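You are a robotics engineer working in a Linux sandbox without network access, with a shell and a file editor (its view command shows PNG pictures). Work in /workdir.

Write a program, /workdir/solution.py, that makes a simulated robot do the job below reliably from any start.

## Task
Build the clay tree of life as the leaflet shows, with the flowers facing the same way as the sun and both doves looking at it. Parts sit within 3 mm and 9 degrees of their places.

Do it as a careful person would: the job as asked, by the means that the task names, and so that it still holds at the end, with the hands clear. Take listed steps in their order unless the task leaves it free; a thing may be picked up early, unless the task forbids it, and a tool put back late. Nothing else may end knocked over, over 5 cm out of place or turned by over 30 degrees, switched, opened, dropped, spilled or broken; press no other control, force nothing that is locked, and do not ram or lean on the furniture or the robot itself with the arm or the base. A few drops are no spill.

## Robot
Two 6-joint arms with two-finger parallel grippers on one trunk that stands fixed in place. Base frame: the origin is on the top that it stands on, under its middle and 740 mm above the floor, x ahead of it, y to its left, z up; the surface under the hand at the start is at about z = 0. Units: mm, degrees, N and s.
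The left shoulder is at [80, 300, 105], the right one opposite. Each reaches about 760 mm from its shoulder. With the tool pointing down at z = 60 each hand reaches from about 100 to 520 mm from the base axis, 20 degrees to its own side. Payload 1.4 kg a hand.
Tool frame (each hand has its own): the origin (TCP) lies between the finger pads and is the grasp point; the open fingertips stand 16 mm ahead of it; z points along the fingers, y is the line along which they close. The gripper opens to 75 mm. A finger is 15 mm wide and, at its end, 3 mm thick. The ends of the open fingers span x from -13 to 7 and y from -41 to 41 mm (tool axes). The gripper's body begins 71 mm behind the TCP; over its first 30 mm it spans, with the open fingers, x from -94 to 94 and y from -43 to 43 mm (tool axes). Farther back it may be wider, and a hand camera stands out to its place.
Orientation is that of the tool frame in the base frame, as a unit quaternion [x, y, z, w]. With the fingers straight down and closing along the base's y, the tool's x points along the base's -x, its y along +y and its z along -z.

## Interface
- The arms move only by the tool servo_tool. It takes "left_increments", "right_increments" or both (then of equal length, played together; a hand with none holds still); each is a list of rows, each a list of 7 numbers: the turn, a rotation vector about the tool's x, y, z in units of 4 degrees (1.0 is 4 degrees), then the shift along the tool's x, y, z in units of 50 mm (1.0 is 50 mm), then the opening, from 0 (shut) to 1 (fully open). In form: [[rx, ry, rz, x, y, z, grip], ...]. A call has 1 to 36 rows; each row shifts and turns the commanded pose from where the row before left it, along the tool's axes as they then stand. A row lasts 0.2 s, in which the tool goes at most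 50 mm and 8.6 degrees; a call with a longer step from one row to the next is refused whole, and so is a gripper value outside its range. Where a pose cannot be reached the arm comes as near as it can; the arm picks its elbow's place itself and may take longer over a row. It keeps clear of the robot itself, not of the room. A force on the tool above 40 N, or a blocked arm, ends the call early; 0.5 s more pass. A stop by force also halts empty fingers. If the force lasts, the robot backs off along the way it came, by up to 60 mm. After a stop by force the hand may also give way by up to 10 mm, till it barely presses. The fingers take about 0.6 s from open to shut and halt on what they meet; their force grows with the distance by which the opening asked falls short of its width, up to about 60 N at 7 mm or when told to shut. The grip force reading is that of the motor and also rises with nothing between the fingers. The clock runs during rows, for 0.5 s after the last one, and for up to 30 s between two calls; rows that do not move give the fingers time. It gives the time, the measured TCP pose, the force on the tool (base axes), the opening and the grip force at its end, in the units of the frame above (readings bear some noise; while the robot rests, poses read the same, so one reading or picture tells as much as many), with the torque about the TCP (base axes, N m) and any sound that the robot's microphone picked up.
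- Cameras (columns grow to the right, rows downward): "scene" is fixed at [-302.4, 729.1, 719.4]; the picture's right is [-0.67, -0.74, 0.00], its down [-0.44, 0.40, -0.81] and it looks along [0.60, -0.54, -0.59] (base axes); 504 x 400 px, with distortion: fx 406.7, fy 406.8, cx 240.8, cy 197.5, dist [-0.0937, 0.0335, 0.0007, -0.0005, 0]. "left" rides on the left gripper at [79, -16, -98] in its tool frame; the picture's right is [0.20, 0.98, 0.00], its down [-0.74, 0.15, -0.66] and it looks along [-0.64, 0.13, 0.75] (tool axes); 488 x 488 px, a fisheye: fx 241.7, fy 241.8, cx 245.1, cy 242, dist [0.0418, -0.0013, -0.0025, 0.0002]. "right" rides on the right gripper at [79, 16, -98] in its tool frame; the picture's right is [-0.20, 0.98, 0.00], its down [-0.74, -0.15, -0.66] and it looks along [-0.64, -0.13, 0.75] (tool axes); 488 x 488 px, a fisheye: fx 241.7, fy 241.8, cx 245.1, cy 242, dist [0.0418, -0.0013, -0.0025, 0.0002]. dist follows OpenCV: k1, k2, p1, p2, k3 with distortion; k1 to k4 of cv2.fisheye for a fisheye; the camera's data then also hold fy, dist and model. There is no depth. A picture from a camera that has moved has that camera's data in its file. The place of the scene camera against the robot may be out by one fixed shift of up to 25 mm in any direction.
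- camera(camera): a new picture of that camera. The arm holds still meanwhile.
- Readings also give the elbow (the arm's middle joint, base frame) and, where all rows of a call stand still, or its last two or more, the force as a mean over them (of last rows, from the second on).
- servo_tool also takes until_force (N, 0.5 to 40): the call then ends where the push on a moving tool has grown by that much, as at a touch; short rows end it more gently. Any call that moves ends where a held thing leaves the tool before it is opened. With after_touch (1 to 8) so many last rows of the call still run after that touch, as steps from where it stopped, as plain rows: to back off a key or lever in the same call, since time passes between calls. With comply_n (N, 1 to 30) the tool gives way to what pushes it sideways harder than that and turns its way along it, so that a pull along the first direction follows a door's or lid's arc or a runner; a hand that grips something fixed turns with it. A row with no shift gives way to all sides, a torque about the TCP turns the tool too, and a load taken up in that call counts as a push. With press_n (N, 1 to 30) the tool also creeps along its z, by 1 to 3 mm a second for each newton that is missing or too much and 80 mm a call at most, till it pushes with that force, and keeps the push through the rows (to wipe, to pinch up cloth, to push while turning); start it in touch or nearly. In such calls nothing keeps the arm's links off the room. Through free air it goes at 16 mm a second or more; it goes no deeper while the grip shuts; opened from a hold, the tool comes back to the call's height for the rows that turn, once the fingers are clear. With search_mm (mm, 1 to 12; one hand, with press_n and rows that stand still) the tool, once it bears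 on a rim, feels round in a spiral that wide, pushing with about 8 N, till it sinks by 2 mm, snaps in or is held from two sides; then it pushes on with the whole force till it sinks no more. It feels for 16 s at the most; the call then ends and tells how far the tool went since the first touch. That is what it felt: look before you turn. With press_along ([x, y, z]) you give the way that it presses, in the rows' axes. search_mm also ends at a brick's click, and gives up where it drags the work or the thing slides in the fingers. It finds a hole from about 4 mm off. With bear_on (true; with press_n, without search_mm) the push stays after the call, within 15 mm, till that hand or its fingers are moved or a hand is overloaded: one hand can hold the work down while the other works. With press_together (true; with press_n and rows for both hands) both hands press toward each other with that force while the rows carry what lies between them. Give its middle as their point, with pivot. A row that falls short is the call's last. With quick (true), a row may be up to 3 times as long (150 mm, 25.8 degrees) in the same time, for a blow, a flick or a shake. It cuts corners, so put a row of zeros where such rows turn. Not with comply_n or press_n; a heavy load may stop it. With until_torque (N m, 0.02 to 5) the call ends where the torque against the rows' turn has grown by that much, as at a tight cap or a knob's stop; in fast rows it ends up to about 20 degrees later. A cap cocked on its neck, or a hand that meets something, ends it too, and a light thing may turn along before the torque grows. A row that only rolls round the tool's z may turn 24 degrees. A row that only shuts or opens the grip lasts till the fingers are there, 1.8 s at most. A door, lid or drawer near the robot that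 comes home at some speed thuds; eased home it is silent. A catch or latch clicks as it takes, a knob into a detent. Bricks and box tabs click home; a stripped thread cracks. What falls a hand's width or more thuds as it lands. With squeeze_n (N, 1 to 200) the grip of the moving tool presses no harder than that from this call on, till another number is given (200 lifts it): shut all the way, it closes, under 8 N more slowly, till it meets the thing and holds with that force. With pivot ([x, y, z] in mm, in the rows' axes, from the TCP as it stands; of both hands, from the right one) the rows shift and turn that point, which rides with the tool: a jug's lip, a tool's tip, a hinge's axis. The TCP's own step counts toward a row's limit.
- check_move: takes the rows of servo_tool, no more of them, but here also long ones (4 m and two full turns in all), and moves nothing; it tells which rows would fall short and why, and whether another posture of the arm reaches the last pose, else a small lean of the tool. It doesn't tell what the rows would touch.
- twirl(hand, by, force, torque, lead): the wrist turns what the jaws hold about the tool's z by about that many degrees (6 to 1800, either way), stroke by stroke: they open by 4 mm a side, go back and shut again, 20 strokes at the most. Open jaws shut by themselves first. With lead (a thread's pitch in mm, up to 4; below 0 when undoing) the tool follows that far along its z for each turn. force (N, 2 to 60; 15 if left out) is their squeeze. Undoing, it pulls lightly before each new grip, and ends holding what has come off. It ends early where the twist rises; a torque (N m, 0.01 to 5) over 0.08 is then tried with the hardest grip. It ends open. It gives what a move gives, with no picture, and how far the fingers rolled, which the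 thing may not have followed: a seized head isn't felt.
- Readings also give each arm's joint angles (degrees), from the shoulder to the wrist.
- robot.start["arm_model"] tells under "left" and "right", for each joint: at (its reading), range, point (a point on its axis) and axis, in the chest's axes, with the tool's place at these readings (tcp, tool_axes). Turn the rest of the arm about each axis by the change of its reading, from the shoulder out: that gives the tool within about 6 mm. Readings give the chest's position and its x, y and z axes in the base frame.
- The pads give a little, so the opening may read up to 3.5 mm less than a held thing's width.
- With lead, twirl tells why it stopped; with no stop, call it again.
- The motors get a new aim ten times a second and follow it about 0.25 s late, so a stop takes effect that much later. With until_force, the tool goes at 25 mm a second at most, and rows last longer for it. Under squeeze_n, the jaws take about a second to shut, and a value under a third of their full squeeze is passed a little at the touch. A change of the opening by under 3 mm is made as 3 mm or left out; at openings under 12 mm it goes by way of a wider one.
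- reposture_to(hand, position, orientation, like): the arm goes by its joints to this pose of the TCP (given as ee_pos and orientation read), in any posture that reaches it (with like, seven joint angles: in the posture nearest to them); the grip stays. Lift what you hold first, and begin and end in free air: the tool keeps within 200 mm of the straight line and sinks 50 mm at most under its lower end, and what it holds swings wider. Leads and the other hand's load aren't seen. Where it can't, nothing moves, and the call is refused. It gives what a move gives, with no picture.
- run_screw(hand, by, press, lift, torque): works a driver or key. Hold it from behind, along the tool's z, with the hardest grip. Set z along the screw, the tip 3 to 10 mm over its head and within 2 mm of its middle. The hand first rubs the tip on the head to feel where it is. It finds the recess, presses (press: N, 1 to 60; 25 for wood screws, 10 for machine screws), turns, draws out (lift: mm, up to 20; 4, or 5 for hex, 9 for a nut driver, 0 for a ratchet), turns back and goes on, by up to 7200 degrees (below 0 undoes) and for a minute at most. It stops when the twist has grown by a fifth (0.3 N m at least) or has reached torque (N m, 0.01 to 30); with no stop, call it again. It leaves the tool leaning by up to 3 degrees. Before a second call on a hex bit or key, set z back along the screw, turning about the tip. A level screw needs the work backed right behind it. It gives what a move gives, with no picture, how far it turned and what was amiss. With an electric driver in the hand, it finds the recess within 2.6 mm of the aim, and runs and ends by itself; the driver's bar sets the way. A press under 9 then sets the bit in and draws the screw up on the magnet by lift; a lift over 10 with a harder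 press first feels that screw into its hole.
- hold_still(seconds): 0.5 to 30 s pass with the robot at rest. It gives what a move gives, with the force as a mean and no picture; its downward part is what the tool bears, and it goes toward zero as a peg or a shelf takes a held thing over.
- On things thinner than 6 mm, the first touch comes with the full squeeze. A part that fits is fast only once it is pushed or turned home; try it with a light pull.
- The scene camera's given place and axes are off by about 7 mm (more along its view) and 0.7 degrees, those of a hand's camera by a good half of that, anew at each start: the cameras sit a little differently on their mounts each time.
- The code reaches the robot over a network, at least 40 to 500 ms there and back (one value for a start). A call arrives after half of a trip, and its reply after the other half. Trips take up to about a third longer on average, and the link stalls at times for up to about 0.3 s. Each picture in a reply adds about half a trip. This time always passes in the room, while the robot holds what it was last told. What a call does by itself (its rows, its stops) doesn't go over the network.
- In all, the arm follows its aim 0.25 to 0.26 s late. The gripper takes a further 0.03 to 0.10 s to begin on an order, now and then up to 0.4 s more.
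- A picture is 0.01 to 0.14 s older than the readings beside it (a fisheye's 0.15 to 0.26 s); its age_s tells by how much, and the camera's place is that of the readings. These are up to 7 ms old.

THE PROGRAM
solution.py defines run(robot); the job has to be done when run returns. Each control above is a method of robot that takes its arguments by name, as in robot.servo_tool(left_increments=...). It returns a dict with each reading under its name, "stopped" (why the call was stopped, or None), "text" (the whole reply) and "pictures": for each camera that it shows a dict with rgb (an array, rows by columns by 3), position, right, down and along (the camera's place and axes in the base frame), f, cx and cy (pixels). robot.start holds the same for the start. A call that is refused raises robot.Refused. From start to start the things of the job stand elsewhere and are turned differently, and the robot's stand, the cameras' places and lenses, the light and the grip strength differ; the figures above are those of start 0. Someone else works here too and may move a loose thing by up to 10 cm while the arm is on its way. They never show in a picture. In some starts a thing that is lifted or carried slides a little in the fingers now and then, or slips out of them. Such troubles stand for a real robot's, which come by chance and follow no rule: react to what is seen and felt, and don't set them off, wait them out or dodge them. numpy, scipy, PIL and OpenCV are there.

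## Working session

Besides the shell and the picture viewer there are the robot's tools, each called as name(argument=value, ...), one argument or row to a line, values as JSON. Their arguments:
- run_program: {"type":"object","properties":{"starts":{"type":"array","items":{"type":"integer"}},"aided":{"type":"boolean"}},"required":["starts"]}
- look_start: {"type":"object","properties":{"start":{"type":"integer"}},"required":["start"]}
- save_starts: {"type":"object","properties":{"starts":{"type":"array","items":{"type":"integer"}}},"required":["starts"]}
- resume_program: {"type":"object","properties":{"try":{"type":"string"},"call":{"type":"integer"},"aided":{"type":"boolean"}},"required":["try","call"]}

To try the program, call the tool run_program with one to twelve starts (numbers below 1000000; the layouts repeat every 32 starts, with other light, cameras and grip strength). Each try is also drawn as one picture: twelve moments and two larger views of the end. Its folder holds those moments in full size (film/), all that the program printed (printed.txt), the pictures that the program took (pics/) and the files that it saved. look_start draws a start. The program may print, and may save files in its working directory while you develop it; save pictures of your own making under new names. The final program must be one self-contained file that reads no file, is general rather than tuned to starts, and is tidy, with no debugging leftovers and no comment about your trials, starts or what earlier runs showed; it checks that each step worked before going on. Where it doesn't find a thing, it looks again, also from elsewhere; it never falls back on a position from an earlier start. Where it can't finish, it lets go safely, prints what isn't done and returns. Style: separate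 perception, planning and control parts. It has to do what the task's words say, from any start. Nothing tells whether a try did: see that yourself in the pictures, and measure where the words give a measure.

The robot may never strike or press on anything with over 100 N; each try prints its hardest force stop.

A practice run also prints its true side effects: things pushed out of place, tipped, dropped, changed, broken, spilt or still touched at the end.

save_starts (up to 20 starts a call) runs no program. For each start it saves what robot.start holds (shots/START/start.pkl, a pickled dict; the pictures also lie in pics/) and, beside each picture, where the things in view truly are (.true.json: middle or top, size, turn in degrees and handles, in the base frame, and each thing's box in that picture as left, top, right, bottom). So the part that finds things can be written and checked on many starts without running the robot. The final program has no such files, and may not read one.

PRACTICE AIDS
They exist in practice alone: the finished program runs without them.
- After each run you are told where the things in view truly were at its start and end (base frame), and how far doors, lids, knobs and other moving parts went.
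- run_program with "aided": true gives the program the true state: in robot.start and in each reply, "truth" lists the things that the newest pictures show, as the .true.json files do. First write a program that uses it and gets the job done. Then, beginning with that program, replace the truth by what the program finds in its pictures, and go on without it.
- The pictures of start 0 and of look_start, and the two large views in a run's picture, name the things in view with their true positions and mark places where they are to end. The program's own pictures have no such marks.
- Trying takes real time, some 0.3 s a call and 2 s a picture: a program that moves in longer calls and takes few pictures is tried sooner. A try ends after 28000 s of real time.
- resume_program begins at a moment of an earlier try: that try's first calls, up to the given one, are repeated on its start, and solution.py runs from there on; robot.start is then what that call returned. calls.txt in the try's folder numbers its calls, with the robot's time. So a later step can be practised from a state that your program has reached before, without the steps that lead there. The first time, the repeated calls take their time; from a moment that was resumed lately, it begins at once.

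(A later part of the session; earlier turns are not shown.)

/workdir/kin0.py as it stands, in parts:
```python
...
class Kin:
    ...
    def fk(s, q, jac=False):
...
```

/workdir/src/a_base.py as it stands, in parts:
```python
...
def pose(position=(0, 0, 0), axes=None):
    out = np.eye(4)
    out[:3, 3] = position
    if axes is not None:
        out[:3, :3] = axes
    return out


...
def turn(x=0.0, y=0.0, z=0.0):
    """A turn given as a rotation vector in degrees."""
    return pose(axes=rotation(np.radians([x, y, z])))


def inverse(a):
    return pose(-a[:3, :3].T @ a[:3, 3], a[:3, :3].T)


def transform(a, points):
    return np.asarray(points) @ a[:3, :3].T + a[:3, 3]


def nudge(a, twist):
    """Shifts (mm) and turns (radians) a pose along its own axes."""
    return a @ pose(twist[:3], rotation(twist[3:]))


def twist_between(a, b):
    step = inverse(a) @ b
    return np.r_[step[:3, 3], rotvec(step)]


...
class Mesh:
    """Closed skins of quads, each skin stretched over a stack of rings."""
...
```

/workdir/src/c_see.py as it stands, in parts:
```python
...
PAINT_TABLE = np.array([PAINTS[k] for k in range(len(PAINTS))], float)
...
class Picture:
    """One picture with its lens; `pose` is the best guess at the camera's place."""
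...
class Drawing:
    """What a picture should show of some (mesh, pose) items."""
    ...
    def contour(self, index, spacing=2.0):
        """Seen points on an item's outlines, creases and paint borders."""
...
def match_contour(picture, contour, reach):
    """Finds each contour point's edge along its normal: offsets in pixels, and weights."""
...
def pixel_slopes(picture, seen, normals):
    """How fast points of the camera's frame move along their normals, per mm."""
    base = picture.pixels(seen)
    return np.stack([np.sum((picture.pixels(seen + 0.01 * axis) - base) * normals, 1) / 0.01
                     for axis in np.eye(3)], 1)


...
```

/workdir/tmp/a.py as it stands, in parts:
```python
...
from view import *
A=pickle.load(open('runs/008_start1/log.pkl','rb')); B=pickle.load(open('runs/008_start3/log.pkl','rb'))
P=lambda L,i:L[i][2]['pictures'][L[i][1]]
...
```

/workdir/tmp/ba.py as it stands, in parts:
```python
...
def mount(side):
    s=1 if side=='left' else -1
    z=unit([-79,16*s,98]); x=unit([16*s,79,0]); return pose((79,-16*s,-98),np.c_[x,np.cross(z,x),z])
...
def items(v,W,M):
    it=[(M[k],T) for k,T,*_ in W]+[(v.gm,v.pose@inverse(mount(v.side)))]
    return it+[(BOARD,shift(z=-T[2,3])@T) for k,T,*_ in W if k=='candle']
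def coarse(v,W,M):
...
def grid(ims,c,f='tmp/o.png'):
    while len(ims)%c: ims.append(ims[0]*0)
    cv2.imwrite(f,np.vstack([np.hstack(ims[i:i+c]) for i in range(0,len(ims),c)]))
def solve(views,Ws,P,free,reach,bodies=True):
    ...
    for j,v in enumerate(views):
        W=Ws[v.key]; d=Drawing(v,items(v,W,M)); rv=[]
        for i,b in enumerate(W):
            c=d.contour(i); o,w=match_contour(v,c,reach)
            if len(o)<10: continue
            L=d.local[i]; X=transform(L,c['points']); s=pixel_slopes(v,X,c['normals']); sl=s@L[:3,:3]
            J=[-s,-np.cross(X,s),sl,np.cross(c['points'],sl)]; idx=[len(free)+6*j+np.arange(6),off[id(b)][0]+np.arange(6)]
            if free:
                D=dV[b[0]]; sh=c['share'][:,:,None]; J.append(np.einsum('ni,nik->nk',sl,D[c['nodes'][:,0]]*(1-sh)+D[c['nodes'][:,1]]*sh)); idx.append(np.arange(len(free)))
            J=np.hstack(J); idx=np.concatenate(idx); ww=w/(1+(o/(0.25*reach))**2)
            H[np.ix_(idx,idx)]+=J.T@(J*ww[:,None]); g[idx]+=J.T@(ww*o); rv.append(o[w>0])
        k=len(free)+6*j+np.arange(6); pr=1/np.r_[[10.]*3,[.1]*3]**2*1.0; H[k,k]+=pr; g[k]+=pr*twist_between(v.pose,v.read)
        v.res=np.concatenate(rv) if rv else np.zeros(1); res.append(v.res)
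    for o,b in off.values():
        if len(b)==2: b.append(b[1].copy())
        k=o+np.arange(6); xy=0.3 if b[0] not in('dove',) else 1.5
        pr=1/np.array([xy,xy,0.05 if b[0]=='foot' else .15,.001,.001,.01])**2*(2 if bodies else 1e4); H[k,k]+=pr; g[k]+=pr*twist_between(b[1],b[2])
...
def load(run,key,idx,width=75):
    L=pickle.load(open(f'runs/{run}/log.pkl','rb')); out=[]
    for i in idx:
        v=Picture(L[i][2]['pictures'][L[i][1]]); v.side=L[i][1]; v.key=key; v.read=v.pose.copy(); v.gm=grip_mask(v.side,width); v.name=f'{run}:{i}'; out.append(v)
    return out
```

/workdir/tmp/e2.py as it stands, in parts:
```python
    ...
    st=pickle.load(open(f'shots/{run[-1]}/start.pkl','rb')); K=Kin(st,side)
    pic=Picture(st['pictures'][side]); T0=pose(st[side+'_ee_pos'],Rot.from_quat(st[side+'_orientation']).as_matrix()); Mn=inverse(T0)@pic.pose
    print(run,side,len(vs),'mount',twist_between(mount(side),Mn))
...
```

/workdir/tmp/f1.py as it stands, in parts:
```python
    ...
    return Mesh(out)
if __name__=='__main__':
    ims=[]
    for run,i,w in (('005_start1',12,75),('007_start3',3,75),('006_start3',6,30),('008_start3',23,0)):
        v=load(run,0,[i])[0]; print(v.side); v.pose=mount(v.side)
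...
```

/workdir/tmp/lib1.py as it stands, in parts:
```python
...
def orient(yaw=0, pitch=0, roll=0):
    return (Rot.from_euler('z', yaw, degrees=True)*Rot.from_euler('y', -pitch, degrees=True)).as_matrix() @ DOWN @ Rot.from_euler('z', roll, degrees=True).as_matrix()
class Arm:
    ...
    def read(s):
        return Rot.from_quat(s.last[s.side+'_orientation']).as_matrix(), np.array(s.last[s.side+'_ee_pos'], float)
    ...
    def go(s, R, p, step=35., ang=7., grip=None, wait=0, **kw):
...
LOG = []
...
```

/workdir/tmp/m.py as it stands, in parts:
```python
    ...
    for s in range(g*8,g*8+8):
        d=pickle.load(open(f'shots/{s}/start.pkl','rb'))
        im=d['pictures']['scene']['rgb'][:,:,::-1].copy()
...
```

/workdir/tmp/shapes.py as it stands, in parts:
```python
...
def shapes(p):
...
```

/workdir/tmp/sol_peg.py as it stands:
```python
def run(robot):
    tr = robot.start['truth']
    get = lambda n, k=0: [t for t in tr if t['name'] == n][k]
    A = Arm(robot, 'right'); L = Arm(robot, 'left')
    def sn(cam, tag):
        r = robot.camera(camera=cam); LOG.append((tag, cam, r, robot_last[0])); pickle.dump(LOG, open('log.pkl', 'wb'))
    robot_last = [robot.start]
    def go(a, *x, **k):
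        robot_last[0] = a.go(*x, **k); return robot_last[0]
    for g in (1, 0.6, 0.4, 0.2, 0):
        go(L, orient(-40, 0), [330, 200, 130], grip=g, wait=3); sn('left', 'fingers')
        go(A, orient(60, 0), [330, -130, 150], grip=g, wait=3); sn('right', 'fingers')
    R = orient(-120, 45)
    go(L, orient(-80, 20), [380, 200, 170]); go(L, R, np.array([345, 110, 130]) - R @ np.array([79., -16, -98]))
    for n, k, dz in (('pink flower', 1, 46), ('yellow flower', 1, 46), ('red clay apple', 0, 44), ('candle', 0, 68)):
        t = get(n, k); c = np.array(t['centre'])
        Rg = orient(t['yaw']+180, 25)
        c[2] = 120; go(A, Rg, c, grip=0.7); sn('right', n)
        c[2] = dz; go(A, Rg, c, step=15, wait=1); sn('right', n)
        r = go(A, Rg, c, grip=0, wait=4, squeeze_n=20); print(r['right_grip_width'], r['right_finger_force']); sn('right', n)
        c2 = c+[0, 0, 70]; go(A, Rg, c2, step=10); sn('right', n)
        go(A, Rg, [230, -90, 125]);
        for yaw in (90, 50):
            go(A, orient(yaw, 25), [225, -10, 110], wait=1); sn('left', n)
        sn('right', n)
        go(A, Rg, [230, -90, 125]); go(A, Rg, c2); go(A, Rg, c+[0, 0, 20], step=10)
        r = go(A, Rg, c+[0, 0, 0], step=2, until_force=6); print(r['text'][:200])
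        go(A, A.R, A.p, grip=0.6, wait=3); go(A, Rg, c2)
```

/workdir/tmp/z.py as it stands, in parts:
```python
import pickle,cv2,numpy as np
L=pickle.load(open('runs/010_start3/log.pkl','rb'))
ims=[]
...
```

```bash
cd /workdir && cat > tmp/sol_step.py <<'EOF'
def run(robot):
    A = Arm(robot, 'right')
    def sn(tag):
        r = robot.camera(camera='right'); LOG.append((tag, 'right', r, A.last, A.R.copy(), A.p.copy()))
    R = orient(70, 20)
    A.go(R, [300, -200, 130]); A.go(R, [300, -170, 100], wait=2); sn('0')
    for d in ([0.5, 0, 0], [-0.5, 0, 0], [0, 0.5, 0], [0, -0.5, 0], [0, 0, 0.5], [0, 0, -0.5]):
        for i in range(8): A.go(R, A.p+d); sn('step')
    p = A.p.copy()
    for i in range(6):
        A.go(R, p+[0, 0, 6]); A.go(R, p, step=2); sn('cycle')
    for i in range(6):
        A.go(R, p+[0.3*i, 0, 6]); A.go(R, p+[0.3*i, 0, 0], step=2); sn('cyclex')
    pickle.dump(LOG, open('log.pkl', 'wb'))
EOF
cat tmp/lib1.py tmp/sol_step.py > solution.py
cat > tmp/e3.py <<'EOF'
exec(open('tmp/ba.py').read()); exec(open('kin0.py').read())
GAMMA=2.2
_,Ws,P=pickle.load(open('tmp/ba2_small.pkl','rb')); M=shapes(P)
run=sys.argv[1]
L=pickle.load(open(f'runs/{run}/log.pkl','rb')); V=load(run,'3',range(len(L)))
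W=[b for b in Ws['3'] if b[1][1,3]<200]; Ws={'3':W}
print(coarse(V[0],W,M))
for r in (4,3,2): solve(V[:1],Ws,P,[],r,False)
D=inverse(V[0].read)@V[0].pose
for v in V: v.pose=v.read@D
for r in (3,2,2): solve(V,Ws,P,[],r,False)
st=pickle.load(open('shots/3/start.pkl','rb')); K=Kin(st,'right'); Mn=mount('right')@turn(x=-1.7)
out=[]
for v,l in zip(V,L):
    r=l[3]; q=np.radians(np.array(r['right_joint angles'])[K.idx])
    out.append(np.r_[l[5],(v.pose@inverse(Mn))[:3,3],r['right_ee_pos'],(v.read@inverse(Mn))[:3,3],K.fk(q)[1]])
out=np.array(out); out[:,3:]-=out[:,3:].mean(0)-np.tile(out[:,:3].mean(0),4); out-=np.tile(out[0,:3],5)
np.set_printoptions(formatter={'float':lambda x:'%5.1f'%x})
print('cmd, true, ee, cam, joints')
for o,l in zip(out,L): print(*o.reshape(-1,3),l[0])
print((out[:,6:]-np.tile(out[:,3:6],3)).std(0)*10)
print(L[5][2]['pictures']['right']['position'],L[5][2]['pictures']['right']['right'])
pickle.dump([(v.pose,l[3:]) for v,l in zip(V,L)],open('tmp/steps.pkl','wb'))
EOF
```

```text
(no output)
```

run_program(
  starts=[3],
  aided=true,
)

```text
start 3: the program ran to its end; ended at 69 s after 135 calls; force stops 0; side effects: none; picture: runs/011_start3/film.png
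truly, at the start (base frame, mm): green bough middle [359.0, 389.0, 32.0], turned -88.0 degrees; teal bough middle [222.0, 313.0, 26.0], turned -88.0 degrees; sun crown middle [161.0, 453.0, 48.0], turned -88.0 degrees; orange bead middle [234.0, 499.0, 25.0], turned -88.0 degrees; orange bead middle [237.0, 427.0, 25.0], turned -88.0 degrees; candle middle [387.0, -193.0, 44.0], turned -96.0 degrees; candle middle [371.0, -336.0, 44.0], turned -96.0 degrees; pink flower middle [309.0, -330.0, 34.0], turned -96.0 degrees; pink flower middle [202.0, -173.0, 34.0], turned -96.0 degrees; red clay apple middle [325.0, -186.0, 31.0], turned -96.0 degrees; red clay apple middle [186.0, -316.0, 31.0], turned -96.0 degrees; yellow flower middle [256.0, -251.0, 34.0], turned -96.0 degrees; yellow flower middle [263.0, -180.0, 34.0], turned -96.0 degrees; blue flower middle [194.0, -244.0, 34.0], turned -96.0 degrees; blue flower middle [317.0, -258.0, 34.0], turned -96.0 degrees; white dove middle [379.0, -265.0, 32.0], turned -96.0 degrees
truly, at the end (base frame, mm): green bough middle [359.0, 389.0, 32.0], turned -88.0 degrees; teal bough middle [222.0, 313.0, 26.0], turned -88.0 degrees; sun crown middle [161.0, 453.0, 48.0], turned -88.0 degrees; orange bead middle [234.0, 499.0, 25.0], turned -88.0 degrees; orange bead middle [237.0, 427.0, 25.0], turned -88.0 degrees; candle middle [387.0, -193.0, 44.0], turned -96.0 degrees; candle middle [371.0, -336.0, 44.0], turned -96.0 degrees; pink flower middle [309.0, -330.0, 34.0], turned -96.0 degrees; pink flower middle [202.0, -173.0, 34.0], turned -96.0 degrees; red clay apple middle [325.0, -186.0, 31.0], turned -96.0 degrees; red clay apple middle [186.0, -316.0, 31.0], turned -96.0 degrees; yellow flower middle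 [256.0, -251.0, 34.0], turned -96.0 degrees; yellow flower middle [263.0, -180.0, 34.0], turned -96.0 degrees; blue flower middle [194.0, -244.0, 34.0], turned -96.0 degrees; blue flower middle [317.0, -258.0, 34.0], turned -96.0 degrees; white dove middle [379.0, -265.0, 32.0], turned -96.0 degrees
 err [-1.3  0.   0. ] rot [ 0.   0.2 -0.1] F [-0.2, 0.3, 0.8] None
right cmd [ 300. -170.  100.] err [-1.3  0.   0.5] rot [ 0.   0.2 -0.1] F [0.4, -0.2, 1.1] None
right cmd [ 300. -170.  106.] err [-0.2  0.5 -0.2] rot [ 0.1 -0.  -0.1] F [-0.6, 0.1, -0.5] None
right cmd [ 300. -170.  100.] err [-1.3  0.2  0.1] rot [ 0.   0.1 -0.1] F [0.8, 0.7, 0.5] None
right cmd [ 300. -170.  106.] err [-0.7  0.3 -1.9] rot [ 0.1 -0.  -0.1] F [0.2, -0.2, -2.2] None
right cmd [ 300. -170.  100.] err [-1.3  0.4  0.4] rot [ 0.   0.1 -0.1] F [-0.2, 0.9, -0.4] None
right cmd [ 300. -170.  106.] err [-0.4  0.6 -1. ] rot [ 0.2 -0.1  0.1] F [0.5, 1.1, -0.9] None
right cmd [ 300. -170.  100.] err [-0.7  0.8  0.6] rot [ 0.1 -0.  -0. ] F [0.5, -0.1, 2.0] None
right cmd [ 300. -170.  106.] err [-0.9  0.8 -1.6] rot [ 0.1 -0.  -0. ] F [-0.2, -0.1, -0.5] None
right cmd [ 300. -170.  100.] err [-1.1  0.9  0.3] rot [0.  0.1 0. ] F [-0.1, -0.3, 0.4] None
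right cmd [ 300. -170.  106.] err [-1.2  0.9 -1.9] rot [ 0.1 -0.1  0.1] F [0.1, 0.2, -1.0] None
right cmd [ 300. -170.  100.] err [-1.1  1.  -0.2] rot [ 0.1 -0.  -0. ] F [0.3, 0.7, 0.7] None
right cmd [ 300. -170.  106.] err [ 0.   0.7 -1.4] rot [ 0.1 -0.  -0.1] F [0.3, -0.1, -1.2] None
right cmd [ 300. -170.  100.] err [-0.6  1.   0.4] rot [ 0.1 -0.  -0. ] F [0.5, -0.6, 0.4] None
right cmd [ 300. -170.  106.] err [-0.3  1.6 -1.4] rot [ 0.1 -0.  -0. ] F [-0.3, -0.6, -0.8] None
right cmd [ 300. -170.  100.] err [-0.5  1.   0. ] rot [ 0.1 -0.  -0. ] F [-0.6, 0.4, 0.9] None
right cmd [ 300.3 -170.   106. ] err [-0.2  0.9 -1.7] rot [ 0.1 -0.  -0.1] F [-0.1, -0.1, -0.7] None
right cmd [ 300.3 -170.   100. ] err [-0.9  1.  -0.4] rot [ 0.1 -0.  -0.1] F [-0.3, 0.4, 0.6] None
right cmd [ 300.6 -170.   106. ] err [-1.   1.1 -2.1] rot [ 0.1 -0.  -0. ] F [0.2, 1.0, -0.4] None
right cmd [ 300.6 -170.   100. ] err [-1.6  0.7 -0.1] rot [0.  0.1 0. ] F [1.4, 0.9, 0.8] None
right cmd [ 300.9 -170.   106. ] err [-0.8  0.3 -1.9] rot [ 0.1 -0.  -0.1] F [-0.3, 0.9, -1.3] None
right cmd [ 300.9 -170.   100. ] err [-1.5 -0.3 -0.5] rot [ 0.   0.1 -0.2] F [0.4, 0.0, 1.3] None
right cmd [ 301.2 -170.   106. ] err [-1.1  0.2 -2.1] rot [ 0.1 -0.  -0.1] F [-0.8, 0.2, -0.8] None
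right cmd [ 301.2 -170.   100. ] err [-0.8  0.4 -0.1] rot [ 0.   0.1 -0.1] F [0.4, 0.9, 0.5] None
right cmd [ 301.5 -170.   106. ] err [-0.2  0.  -1.6] rot [ 0.1 -0.  -0.3] F [-0.9, 0.6, -1.5] None
right cmd [ 301.5 -170.   100. ] err [-1.  -0.2 -1.3] rot [ 0.   0.1 -0.2] F [0.4, -0.6, 0.5] None
```

```bash
cd /workdir && time python tmp/e3.py 011_start3
```

```text
0.5771294017632802
reach 4 n 539 mad 2.242
reach 3 n 562 mad 1.663
reach 2 n 579 mad 1.108
reach 3 n 52209 mad 1.084
reach 2 n 51785 mad 0.572
reach 2 n 51785 mad 0.475
cmd, true, ee, cam, joints
[  0.0   0.0   0.0] [  0.8   0.2   0.8] [  0.6   0.4   0.7] [  0.6   0.5   0.7] [  0.6   0.3   0.5] 0
[  0.5   0.0   0.0] [  0.8   0.2   0.8] [  0.6   0.3   0.6] [  0.5   0.5   0.6] [  0.6   0.3   0.5] step
[  1.0   0.0   0.0] [  0.6   0.0   0.5] [  0.7   0.0   0.4] [  0.6   0.1   0.3] [  0.6   0.3   0.5] step
[  1.5   0.0   0.0] [  1.2   0.1   0.1] [  1.6  -0.4   0.2] [  1.5  -0.1   0.1] [  1.5  -0.3   0.1] step
[  2.0   0.0   0.0] [  1.3   0.1   0.2] [  1.6  -0.4   0.2] [  1.5  -0.1   0.1] [  1.5  -0.3   0.1] step
[  2.5   0.0   0.0] [  2.0   0.6  -0.0] [  2.0   0.3  -0.0] [  2.1   0.4   0.1] [  2.1   0.5   0.2] step
[  3.0   0.0   0.0] [  2.3   0.3  -0.2] [  2.4  -0.1  -0.2] [  2.6  -0.0  -0.1] [  2.5  -0.3  -0.2] step
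[  3.5   0.0   0.0] [  2.4   0.3  -0.1] [  2.5  -0.1  -0.1] [  2.6  -0.0  -0.0] [  2.5  -0.3  -0.2] step
[  4.0   0.0   0.0] [  2.7   0.5  -0.4] [  3.0   0.4  -0.3] [  2.9   0.3  -0.4] [  2.7   0.3  -0.6] step
[  3.5   0.0   0.0] [  2.7   0.5  -0.4] [  3.1   0.5  -0.2] [  2.9   0.3  -0.4] [  2.7   0.3  -0.6] step
[  3.0   0.0   0.0] [  2.8   0.4  -0.4] [  3.1   0.2  -0.2] [  3.0   0.0  -0.3] [  2.9  -0.1  -0.2] step
[  2.5   0.0   0.0] [  2.7   0.4  -0.4] [  3.1   0.2  -0.2] [  2.9   0.0  -0.3] [  2.9  -0.1  -0.2] step
[  2.0   0.0   0.0] [  2.2   0.4  -0.6] [  2.1   0.6  -0.4] [  2.1   0.5  -0.4] [  2.1   0.5  -0.2] step
[  1.5   0.0   0.0] [  2.2   0.4  -0.6] [  2.0   0.6  -0.4] [  2.1   0.5  -0.4] [  2.1   0.5  -0.2] step
[  1.0   0.0   0.0] [  2.0   0.3   0.2] [  2.0   0.5   0.3] [  1.8   0.4   0.3] [  1.7   0.3   0.2] step
[  0.5   0.0   0.0] [  1.9   0.2   0.2] [  2.0   0.4   0.3] [  1.8   0.3   0.2] [  1.7   0.3   0.2] step
[  0.0   0.0   0.0] [  0.9  -0.2   0.0] [  0.5   0.2   0.2] [  0.7   0.1   0.0] [  0.6   0.3   0.1] step
[  0.0   0.5   0.0] [  0.9  -0.2   0.0] [  0.5   0.2   0.1] [  0.7   0.1   0.0] [  0.6   0.3   0.1] step
[  0.0   1.0   0.0] [  0.7   0.1   0.0] [  0.2   0.7   0.3] [  0.3   0.6  -0.0] [  0.3   0.8   0.1] step
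[  0.0   1.5   0.0] [  0.7   0.5   0.0] [  0.1   1.0   0.2] [  0.2   1.1  -0.1] [  0.0   1.2   0.1] step
[  0.0   2.0   0.0] [  0.6   0.7  -0.0] [ -0.2   1.3   0.1] [ -0.0   1.4  -0.1] [ -0.2   1.6   0.1] step
[  0.0   2.5   0.0] [  0.4   1.2  -0.0] [ -0.6   1.8   0.1] [ -0.3   1.9  -0.1] [ -0.1   2.2   0.1] step
[  0.0   3.0   0.0] [  0.0   1.6   0.0] [ -0.7   2.2  -0.0] [ -0.5   2.3   0.0] [ -0.2   2.3   0.1] step
[  0.0   3.5   0.0] [ -0.2   1.9  -0.0] [ -0.9   2.5  -0.0] [ -0.8   2.4   0.0] [ -0.4   2.5   0.1] step
[  0.0   4.0   0.0] [ -0.4   2.2   0.0] [ -0.9   2.6   0.1] [ -1.0   2.7  -0.0] [ -0.7   2.9   0.1] step
[  0.0   3.5   0.0] [ -0.4   2.2  -0.0] [ -0.9   2.6   0.1] [ -1.0   2.7  -0.0] [ -0.7   2.9   0.1] step
[  0.0   3.0   0.0] [ -0.4   2.2   0.0] [ -0.9   2.6   0.1] [ -1.0   2.7  -0.0] [ -0.7   2.9   0.1] step
[  0.0   2.5   0.0] [ -0.4   2.1  -0.1] [ -0.6   2.2  -0.1] [ -0.4   2.1  -0.2] [ -0.1   2.0   0.1] step
[  0.0   2.0   0.0] [ -0.6   1.9  -0.1] [ -0.6   1.9  -0.1] [ -0.4   1.8  -0.2] [ -0.6   1.8  -0.4] step
[  0.0   1.5   0.0] [ -0.5   1.9  -0.2] [ -0.6   1.9  -0.1] [ -0.4   1.8  -0.2] [ -0.6   1.8  -0.4] step
[  0.0   1.0   0.0] [ -0.6   1.8  -0.2] [ -0.5   1.2  -0.2] [ -0.3   1.4  -0.0] [ -0.3   1.4  -0.4] step
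[  0.0   0.5   0.0] [ -0.6   1.7  -0.2] [ -0.5   1.2  -0.3] [ -0.3   1.4  -0.0] [ -0.3   1.4  -0.4] step
[  0.0   0.0   0.0] [ -0.5   0.5  -0.4] [ -0.4   0.2  -0.3] [ -0.3   0.1  -0.1] [ -0.3   0.4  -0.4] step
[  0.0   0.0   0.5] [ -0.4   0.4  -0.4] [ -0.2   0.1  -0.2] [ -0.2  -0.0  -0.1] [  0.1  -0.0   0.0] step
[  0.0   0.0   1.0] [ -0.4   0.4  -0.4] [ -0.2   0.1  -0.2] [ -0.2  -0.0   0.0] [  0.1  -0.0   0.0] step
[  0.0   0.0   1.5] [  0.3   0.5   0.7] [  0.6   0.2   0.6] [  0.4   0.2   1.0] [  0.5   0.2   0.9] step
[  0.0   0.0   2.0] [  0.3   0.5   0.7] [  0.7   0.2   0.7] [  0.4   0.2   1.0] [  0.5   0.2   0.9] step
[  0.0   0.0   2.5] [  0.2   0.6   1.8] [  0.6   0.2   2.0] [  0.4   0.4   2.0] [  0.6   0.2   1.8] step
[  0.0   0.0   3.0] [  0.3   0.5   1.8] [  0.6   0.2   2.1] [  0.5   0.4   2.1] [  0.6   0.2   1.8] step
[  0.0   0.0   3.5] [  0.2   0.4   2.6] [  0.2   0.2   3.0] [  0.4   0.3   2.9] [  0.7   0.3   3.1] step
[  0.0   0.0   4.0] [  0.2   0.4   3.3] [  0.2   0.2   3.4] [  0.3   0.3   3.6] [  0.3   0.1   3.5] step
[  0.0   0.0   3.5] [  0.1   0.3   3.3] [  0.0   0.2   3.1] [  0.2   0.2   3.3] [  0.3   0.1   3.5] step
[  0.0   0.0   3.0] [  0.0   0.3   3.2] [  0.0   0.1   3.1] [  0.1   0.2   3.3] [  0.3   0.1   3.5] step
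[  0.0   0.0   2.5] [ -0.1   0.2   2.9] [  0.2  -0.1   2.7] [  0.2  -0.1   2.7] [  0.3   0.1   2.6] step
[  0.0   0.0   2.0] [ -0.0   0.2   2.7] [  0.2  -0.2   2.7] [  0.2  -0.1   2.7] [  0.3   0.1   3.1] step
[  0.0   0.0   1.5] [ -0.1   0.1   2.4] [  0.2  -0.4   1.9] [  0.1  -0.1   2.0] [  0.1  -0.6   2.2] step
[  0.0   0.0   1.0] [ -0.2  -0.0   2.0] [  0.1  -0.4   1.9] [  0.0  -0.2   1.9] [  0.1  -0.6   2.2] step
[  0.0   0.0   0.5] [ -0.1  -0.2   1.2] [ -0.2  -0.4   0.8] [  0.1  -0.9   0.9] [ -0.4  -0.8   0.8] step
[  0.0   0.0   0.0] [ -0.4  -0.4   0.9] [ -0.2  -0.4   0.8] [  0.1  -0.9   0.9] [ -0.4  -0.8   0.8] step
[  0.0   0.0   0.0] [ -0.2  -0.3   0.6] [ -0.2  -0.2   0.4] [  0.1  -0.6   0.4] [ -0.3  -0.2   0.4] cycle
[  0.0   0.0   0.0] [ -0.1  -0.1   0.8] [ -0.2   0.0   0.7] [  0.0   0.2   0.5] [  0.1  -0.0   0.9] cycle
[  0.0   0.0   0.0] [  0.3   0.2   0.8] [  0.4   0.4   0.9] [  0.2   0.4   0.8] [ -0.1   0.4   0.5] cycle
[  0.0   0.0   0.0] [  0.0   0.1   0.6] [  0.0   0.5   0.6] [ -0.1   0.4   0.5] [ -0.1   0.4   0.5] cycle
[  0.0   0.0   0.0] [ -0.1   0.0   0.6] [  0.0   0.6   0.1] [  0.1   0.6   0.1] [  0.2   0.6   0.1] cycle
[  0.0   0.0   0.0] [  0.8   0.5   0.7] [  0.5   0.6   0.7] [  0.7   0.7   0.6] [  0.7   0.8   0.6] cycle
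[  0.0   0.0   0.0] [  0.9   0.5   0.5] [  0.6   0.6   0.3] [  0.8   0.7   0.4] [  0.7   0.8   0.6] cyclex
[  0.3   0.0   0.0] [  0.6   0.3   0.0] [  0.5   0.6  -0.1] [  0.6   0.3  -0.0] [  0.4   0.1  -0.4] cyclex
[  0.6   0.0   0.0] [  0.4   0.2   0.2] [  0.1   0.3   0.2] [  0.4   0.3   0.2] [  0.2   0.6   0.1] cyclex
[  0.9   0.0   0.0] [  0.5  -0.3  -0.0] [  0.5  -0.7  -0.2] [  0.9  -0.5  -0.1] [  0.7  -0.3  -0.4] cyclex
[  1.2   0.0   0.0] [  1.5   0.1   0.1] [  1.5   0.0   0.2] [  1.6   0.1   0.1] [  1.6   0.1   0.2] cyclex
[  1.5   0.0   0.0] [  1.7  -0.2  -0.3] [  1.6  -0.6  -1.0] [  1.8  -0.4  -0.8] [  1.8  -0.4  -1.2] cyclex
[  3.2   3.5   2.0   2.9   3.5   1.9   2.8   4.3   2.6]
[248.0 -264.9 164.5] [ -0.9   0.5   0.1]
real	0m17.603s
user	0m15.095s
sys	0m2.682s
```

```bash
cd /workdir && cat > tmp/f2.py <<'EOF'
exec(open('tmp/ba.py').read())
GAMMA=2.2
PAINT_TABLE[GREY]=(55,52,54)
F0=dict(tz=16,txf=7,txb=-6,tt=2.5,kz=-10,kt=7,kxf=7,kxb=-28,mz=-30,mt=14,mxb=-52,bz=-52,bxf=7,bxb=-85,bt=23,bi=0,mi=0,ti=0)
def fingers(p,w):
    g=type('P',(),p); out=[]
    for k in (1,-1):
        def ring(z,xf,xb,t,i): return np.array([(xf,k*(w/2+i),z),(xf,k*(w/2+t),z),(xb,k*(w/2+i+2),z),(xb,k*(w/2+i),z)])
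        R=[ring(g.tz,g.txf,g.txb,g.tt,g.ti),ring(g.kz,g.kxf,g.kxb,g.kt,0),ring(g.mz,(g.kxf+g.bxf)/2,g.mxb,g.mt,g.mi),ring(g.bz,g.bxf,g.bxb,g.bt,g.bi)]
        rings=[R[0]*0+R[0].mean(0),R[0]]+[a+(b-a)*u for a,b in zip(R,R[1:]) for u in (.5,1)]+[R[-1]*0+R[-1].mean(0)]
        out.append((rings,[GREY]*6+[VAGUE]*2))
    out.append(([[(x,y,z) for x,y in ((a,-b),(a,b),(c,b),(c,-b))] for z,a,b,c in ((-52,-40,0,-40),(-52,10,62,-94),(-75,12,62,-94),(-75,-40,0,-40))],VAGUE))
    return Mesh(out)
def nominal(st,side):
    return inverse(pose(st[side+'_ee_pos'],Rotation.from_quat(st[side+'_orientation']).as_matrix()))@Picture(st['pictures'][side]).pose
if __name__=='__main__':
    S=[pickle.load(open(f'shots/{s}/start.pkl','rb')) for s in range(32)]
    MN={}
    for side in('left','right'):
        tw=np.array([twist_between(mount(side),nominal(st,side)) for st in S]); print(tw.mean(0),tw.std(0),np.degrees(tw[:,3:].std(0))); MN[side]=nudge(mount(side),tw.mean(0))
    V=[]
    for s in range(32):
        for side in('left','right'):
            v=Picture(S[s]['pictures'][side]); v.w=75; v.key=(s,side); V.append(v)
    for l in pickle.load(open('runs/010_start3/log.pkl','rb'))[:14]:
        v=Picture(l[2]['pictures'][l[1]]); v.w=l[3][l[1]+'_grip_width']; v.key=(3,l[1]); V+=[v]*3
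    for run,s in (('008_start1',1),('008_start3',3)):
        L=pickle.load(open(f'runs/{run}/log.pkl','rb'))
        for i in ((0,1,3) if s==1 else (0,1,23,24)):
            v=Picture(L[i][2]['pictures'][L[i][1]]); v.w={1:{0:45,1:45,3:0},3:{0:56.25,1:56.25,23:0,24:0}}[s][i]; v.key=(s,L[i][1]); V+=[v]*3
    keys=sorted({v.key for v in V}); Mo={k:MN[k[1]].copy() for k in keys}; F=dict(F0); free=[k for k in F if k not in('kz','mz','bz')]
    for reach in (10,6,4,3,2,2):
        n=len(free)+6*len(keys); H=np.zeros((n,n)); g=np.zeros(n); res=[]
        for v in V:
            m=fingers(F,v.w); D=np.stack([(fingers({**F,k:F[k]+.01},v.w).points-m.points)/.01 for k in free],-1)
            v.pose=Mo[v.key]; d=Drawing(v,[(m,np.eye(4))]); c=d.contour(0); o,w=match_contour(v,c,reach); w=w*(c['paint'][:,0]!=c['paint'][:,1])
            L=d.local[0]; X=transform(L,c['points']); s=pixel_slopes(v,X,c['normals']); sl=s@L[:3,:3]; sh=c['share'][:,:,None]
            J=np.hstack([np.einsum('ni,nik->nk',sl,D[c['nodes'][:,0]]*(1-sh)+D[c['nodes'][:,1]]*sh),-s,-np.cross(X,s)])
            idx=np.r_[np.arange(len(free)),len(free)+6*keys.index(v.key)+np.arange(6)]; ww=w/(1+(o/(0.25*reach))**2)*0.3
            H[np.ix_(idx,idx)]+=J.T@(J*ww[:,None]); g[idx]+=J.T@(ww*o); res.append(o[w>0]); v.q=(np.sum((np.abs(o)<1)*(w>0)),len(o))
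        for j,k in enumerate(keys):
            i=len(free)+6*j+np.arange(6); pr=1/np.array([2.5]*3+[.007]*3)**2; H[i,i]+=pr; g[i]+=pr*twist_between(Mo[k],MN[k[1]])
        i=np.arange(len(free)); pr=np.array([(1e3 if reach>6 else 20 if k in('tz','txf','ti') else 0.3) for k in free]); H[i,i]+=pr; g[i]+=pr*np.array([F0[k]-F[k] for k in free])
        x=np.linalg.solve(H,g)
        for j,k in enumerate(free): F[k]+=x[j]
        for j,k in enumerate(keys): Mo[k]=nudge(Mo[k],x[len(free)+6*j:][:6])
        print(reach,np.median(np.abs(np.concatenate(res))))
    print(' '.join('%s=%.1f'%kv for kv in F.items()))
    tw=np.array([twist_between(MN[k[1]],Mo[k])*np.r_[1,1,1,57.3,57.3,57.3] for k in keys]); print(tw.mean(0),tw.std(0)); print(tw[[2,3,6,7]]); print([v.q for v in V[:64:3]])
    pickle.dump((F,Mo,MN),open('tmp/fing.pkl','wb'))
    ims=[]
    for v in (V[2],V[11],V[64+3*3],V[64+3*6],V[64+3*9],V[-7]):
        v.pose=Mo[v.key]; d=Drawing(v,[(fingers(F,v.w),np.eye(4))]); c=d.contour(0,3); sc=3
        im=cv2.resize((255*(v.rgb[:,:,::-1]/255)**0.6).astype(np.uint8),None,fx=sc,fy=sc,interpolation=cv2.INTER_CUBIC)
        for p in c['pixels']: cv2.circle(im,tuple(np.int32(((p+.5)*sc-.5)*16)),16,(0,255,0),-1,cv2.LINE_AA,4)
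        ims.append(im[::-1,::-1][110*sc:300*sc,95*sc:395*sc])
    grid(ims,2)
EOF
time python tmp/f2.py
```

```text
[-0.39  0.2   0.28 -0.03  0.   -0.  ] [0.6  0.55 0.49 0.   0.   0.  ] [0.06 0.06 0.07]
[ 0.37 -0.03  0.66 -0.03 -0.    0.  ] [0.79 0.59 1.44 0.   0.   0.  ] [0.07 0.07 0.06]
10 2.680633470416069
6 0.6343616545200348
4 0.3030831813812256
3 0.24419350922107697
2 0.21786247193813324
2 0.20262058079242706
tz=16.1 txf=7.0 txb=-5.3 tt=2.8 kz=-10.0 kt=7.4 kxf=6.8 kxb=-26.3 mz=-30.0 mt=15.4 mxb=-47.8 bz=-52.0 bxf=7.1 bxb=-85.0 bt=24.6 bi=1.9 mi=2.2 ti=-0.3
[ 0.16 -0.03  0.21 -0.01  0.05  0.03] [1.79 1.99 3.67 0.13 0.13 0.16]
[[ 1.31  0.98  2.51 -0.15  0.17  0.11]
 [ 1.14 -0.6  -5.32  0.52  0.24 -0.05]
 [ 0.11 -4.32 -8.72  0.25 -0.04 -0.14]
 [-1.29 -0.33 -3.79 -0.23  0.29 -0.19]]
[(np.int64(187), 201), (np.int64(150), 190), (np.int64(187), 192), (np.int64(166), 187), (np.int64(189), 204), (np.int64(130), 187), (np.int64(169), 189), (np.int64(198), 209), (np.int64(170), 195), (np.int64(107), 211), (np.int64(190), 198), (np.int64(108), 188), (np.int64(119), 200), (np.int64(54), 198), (np.int64(196), 200), (np.int64(183), 205), (np.int64(168), 193), (np.int64(166), 194), (np.int64(192), 204), (np.int64(113), 199), (np.int64(90), 196), (np.int64(184), 201)]
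real	0m28.668s
user	0m27.305s
sys	0m1.440s
```

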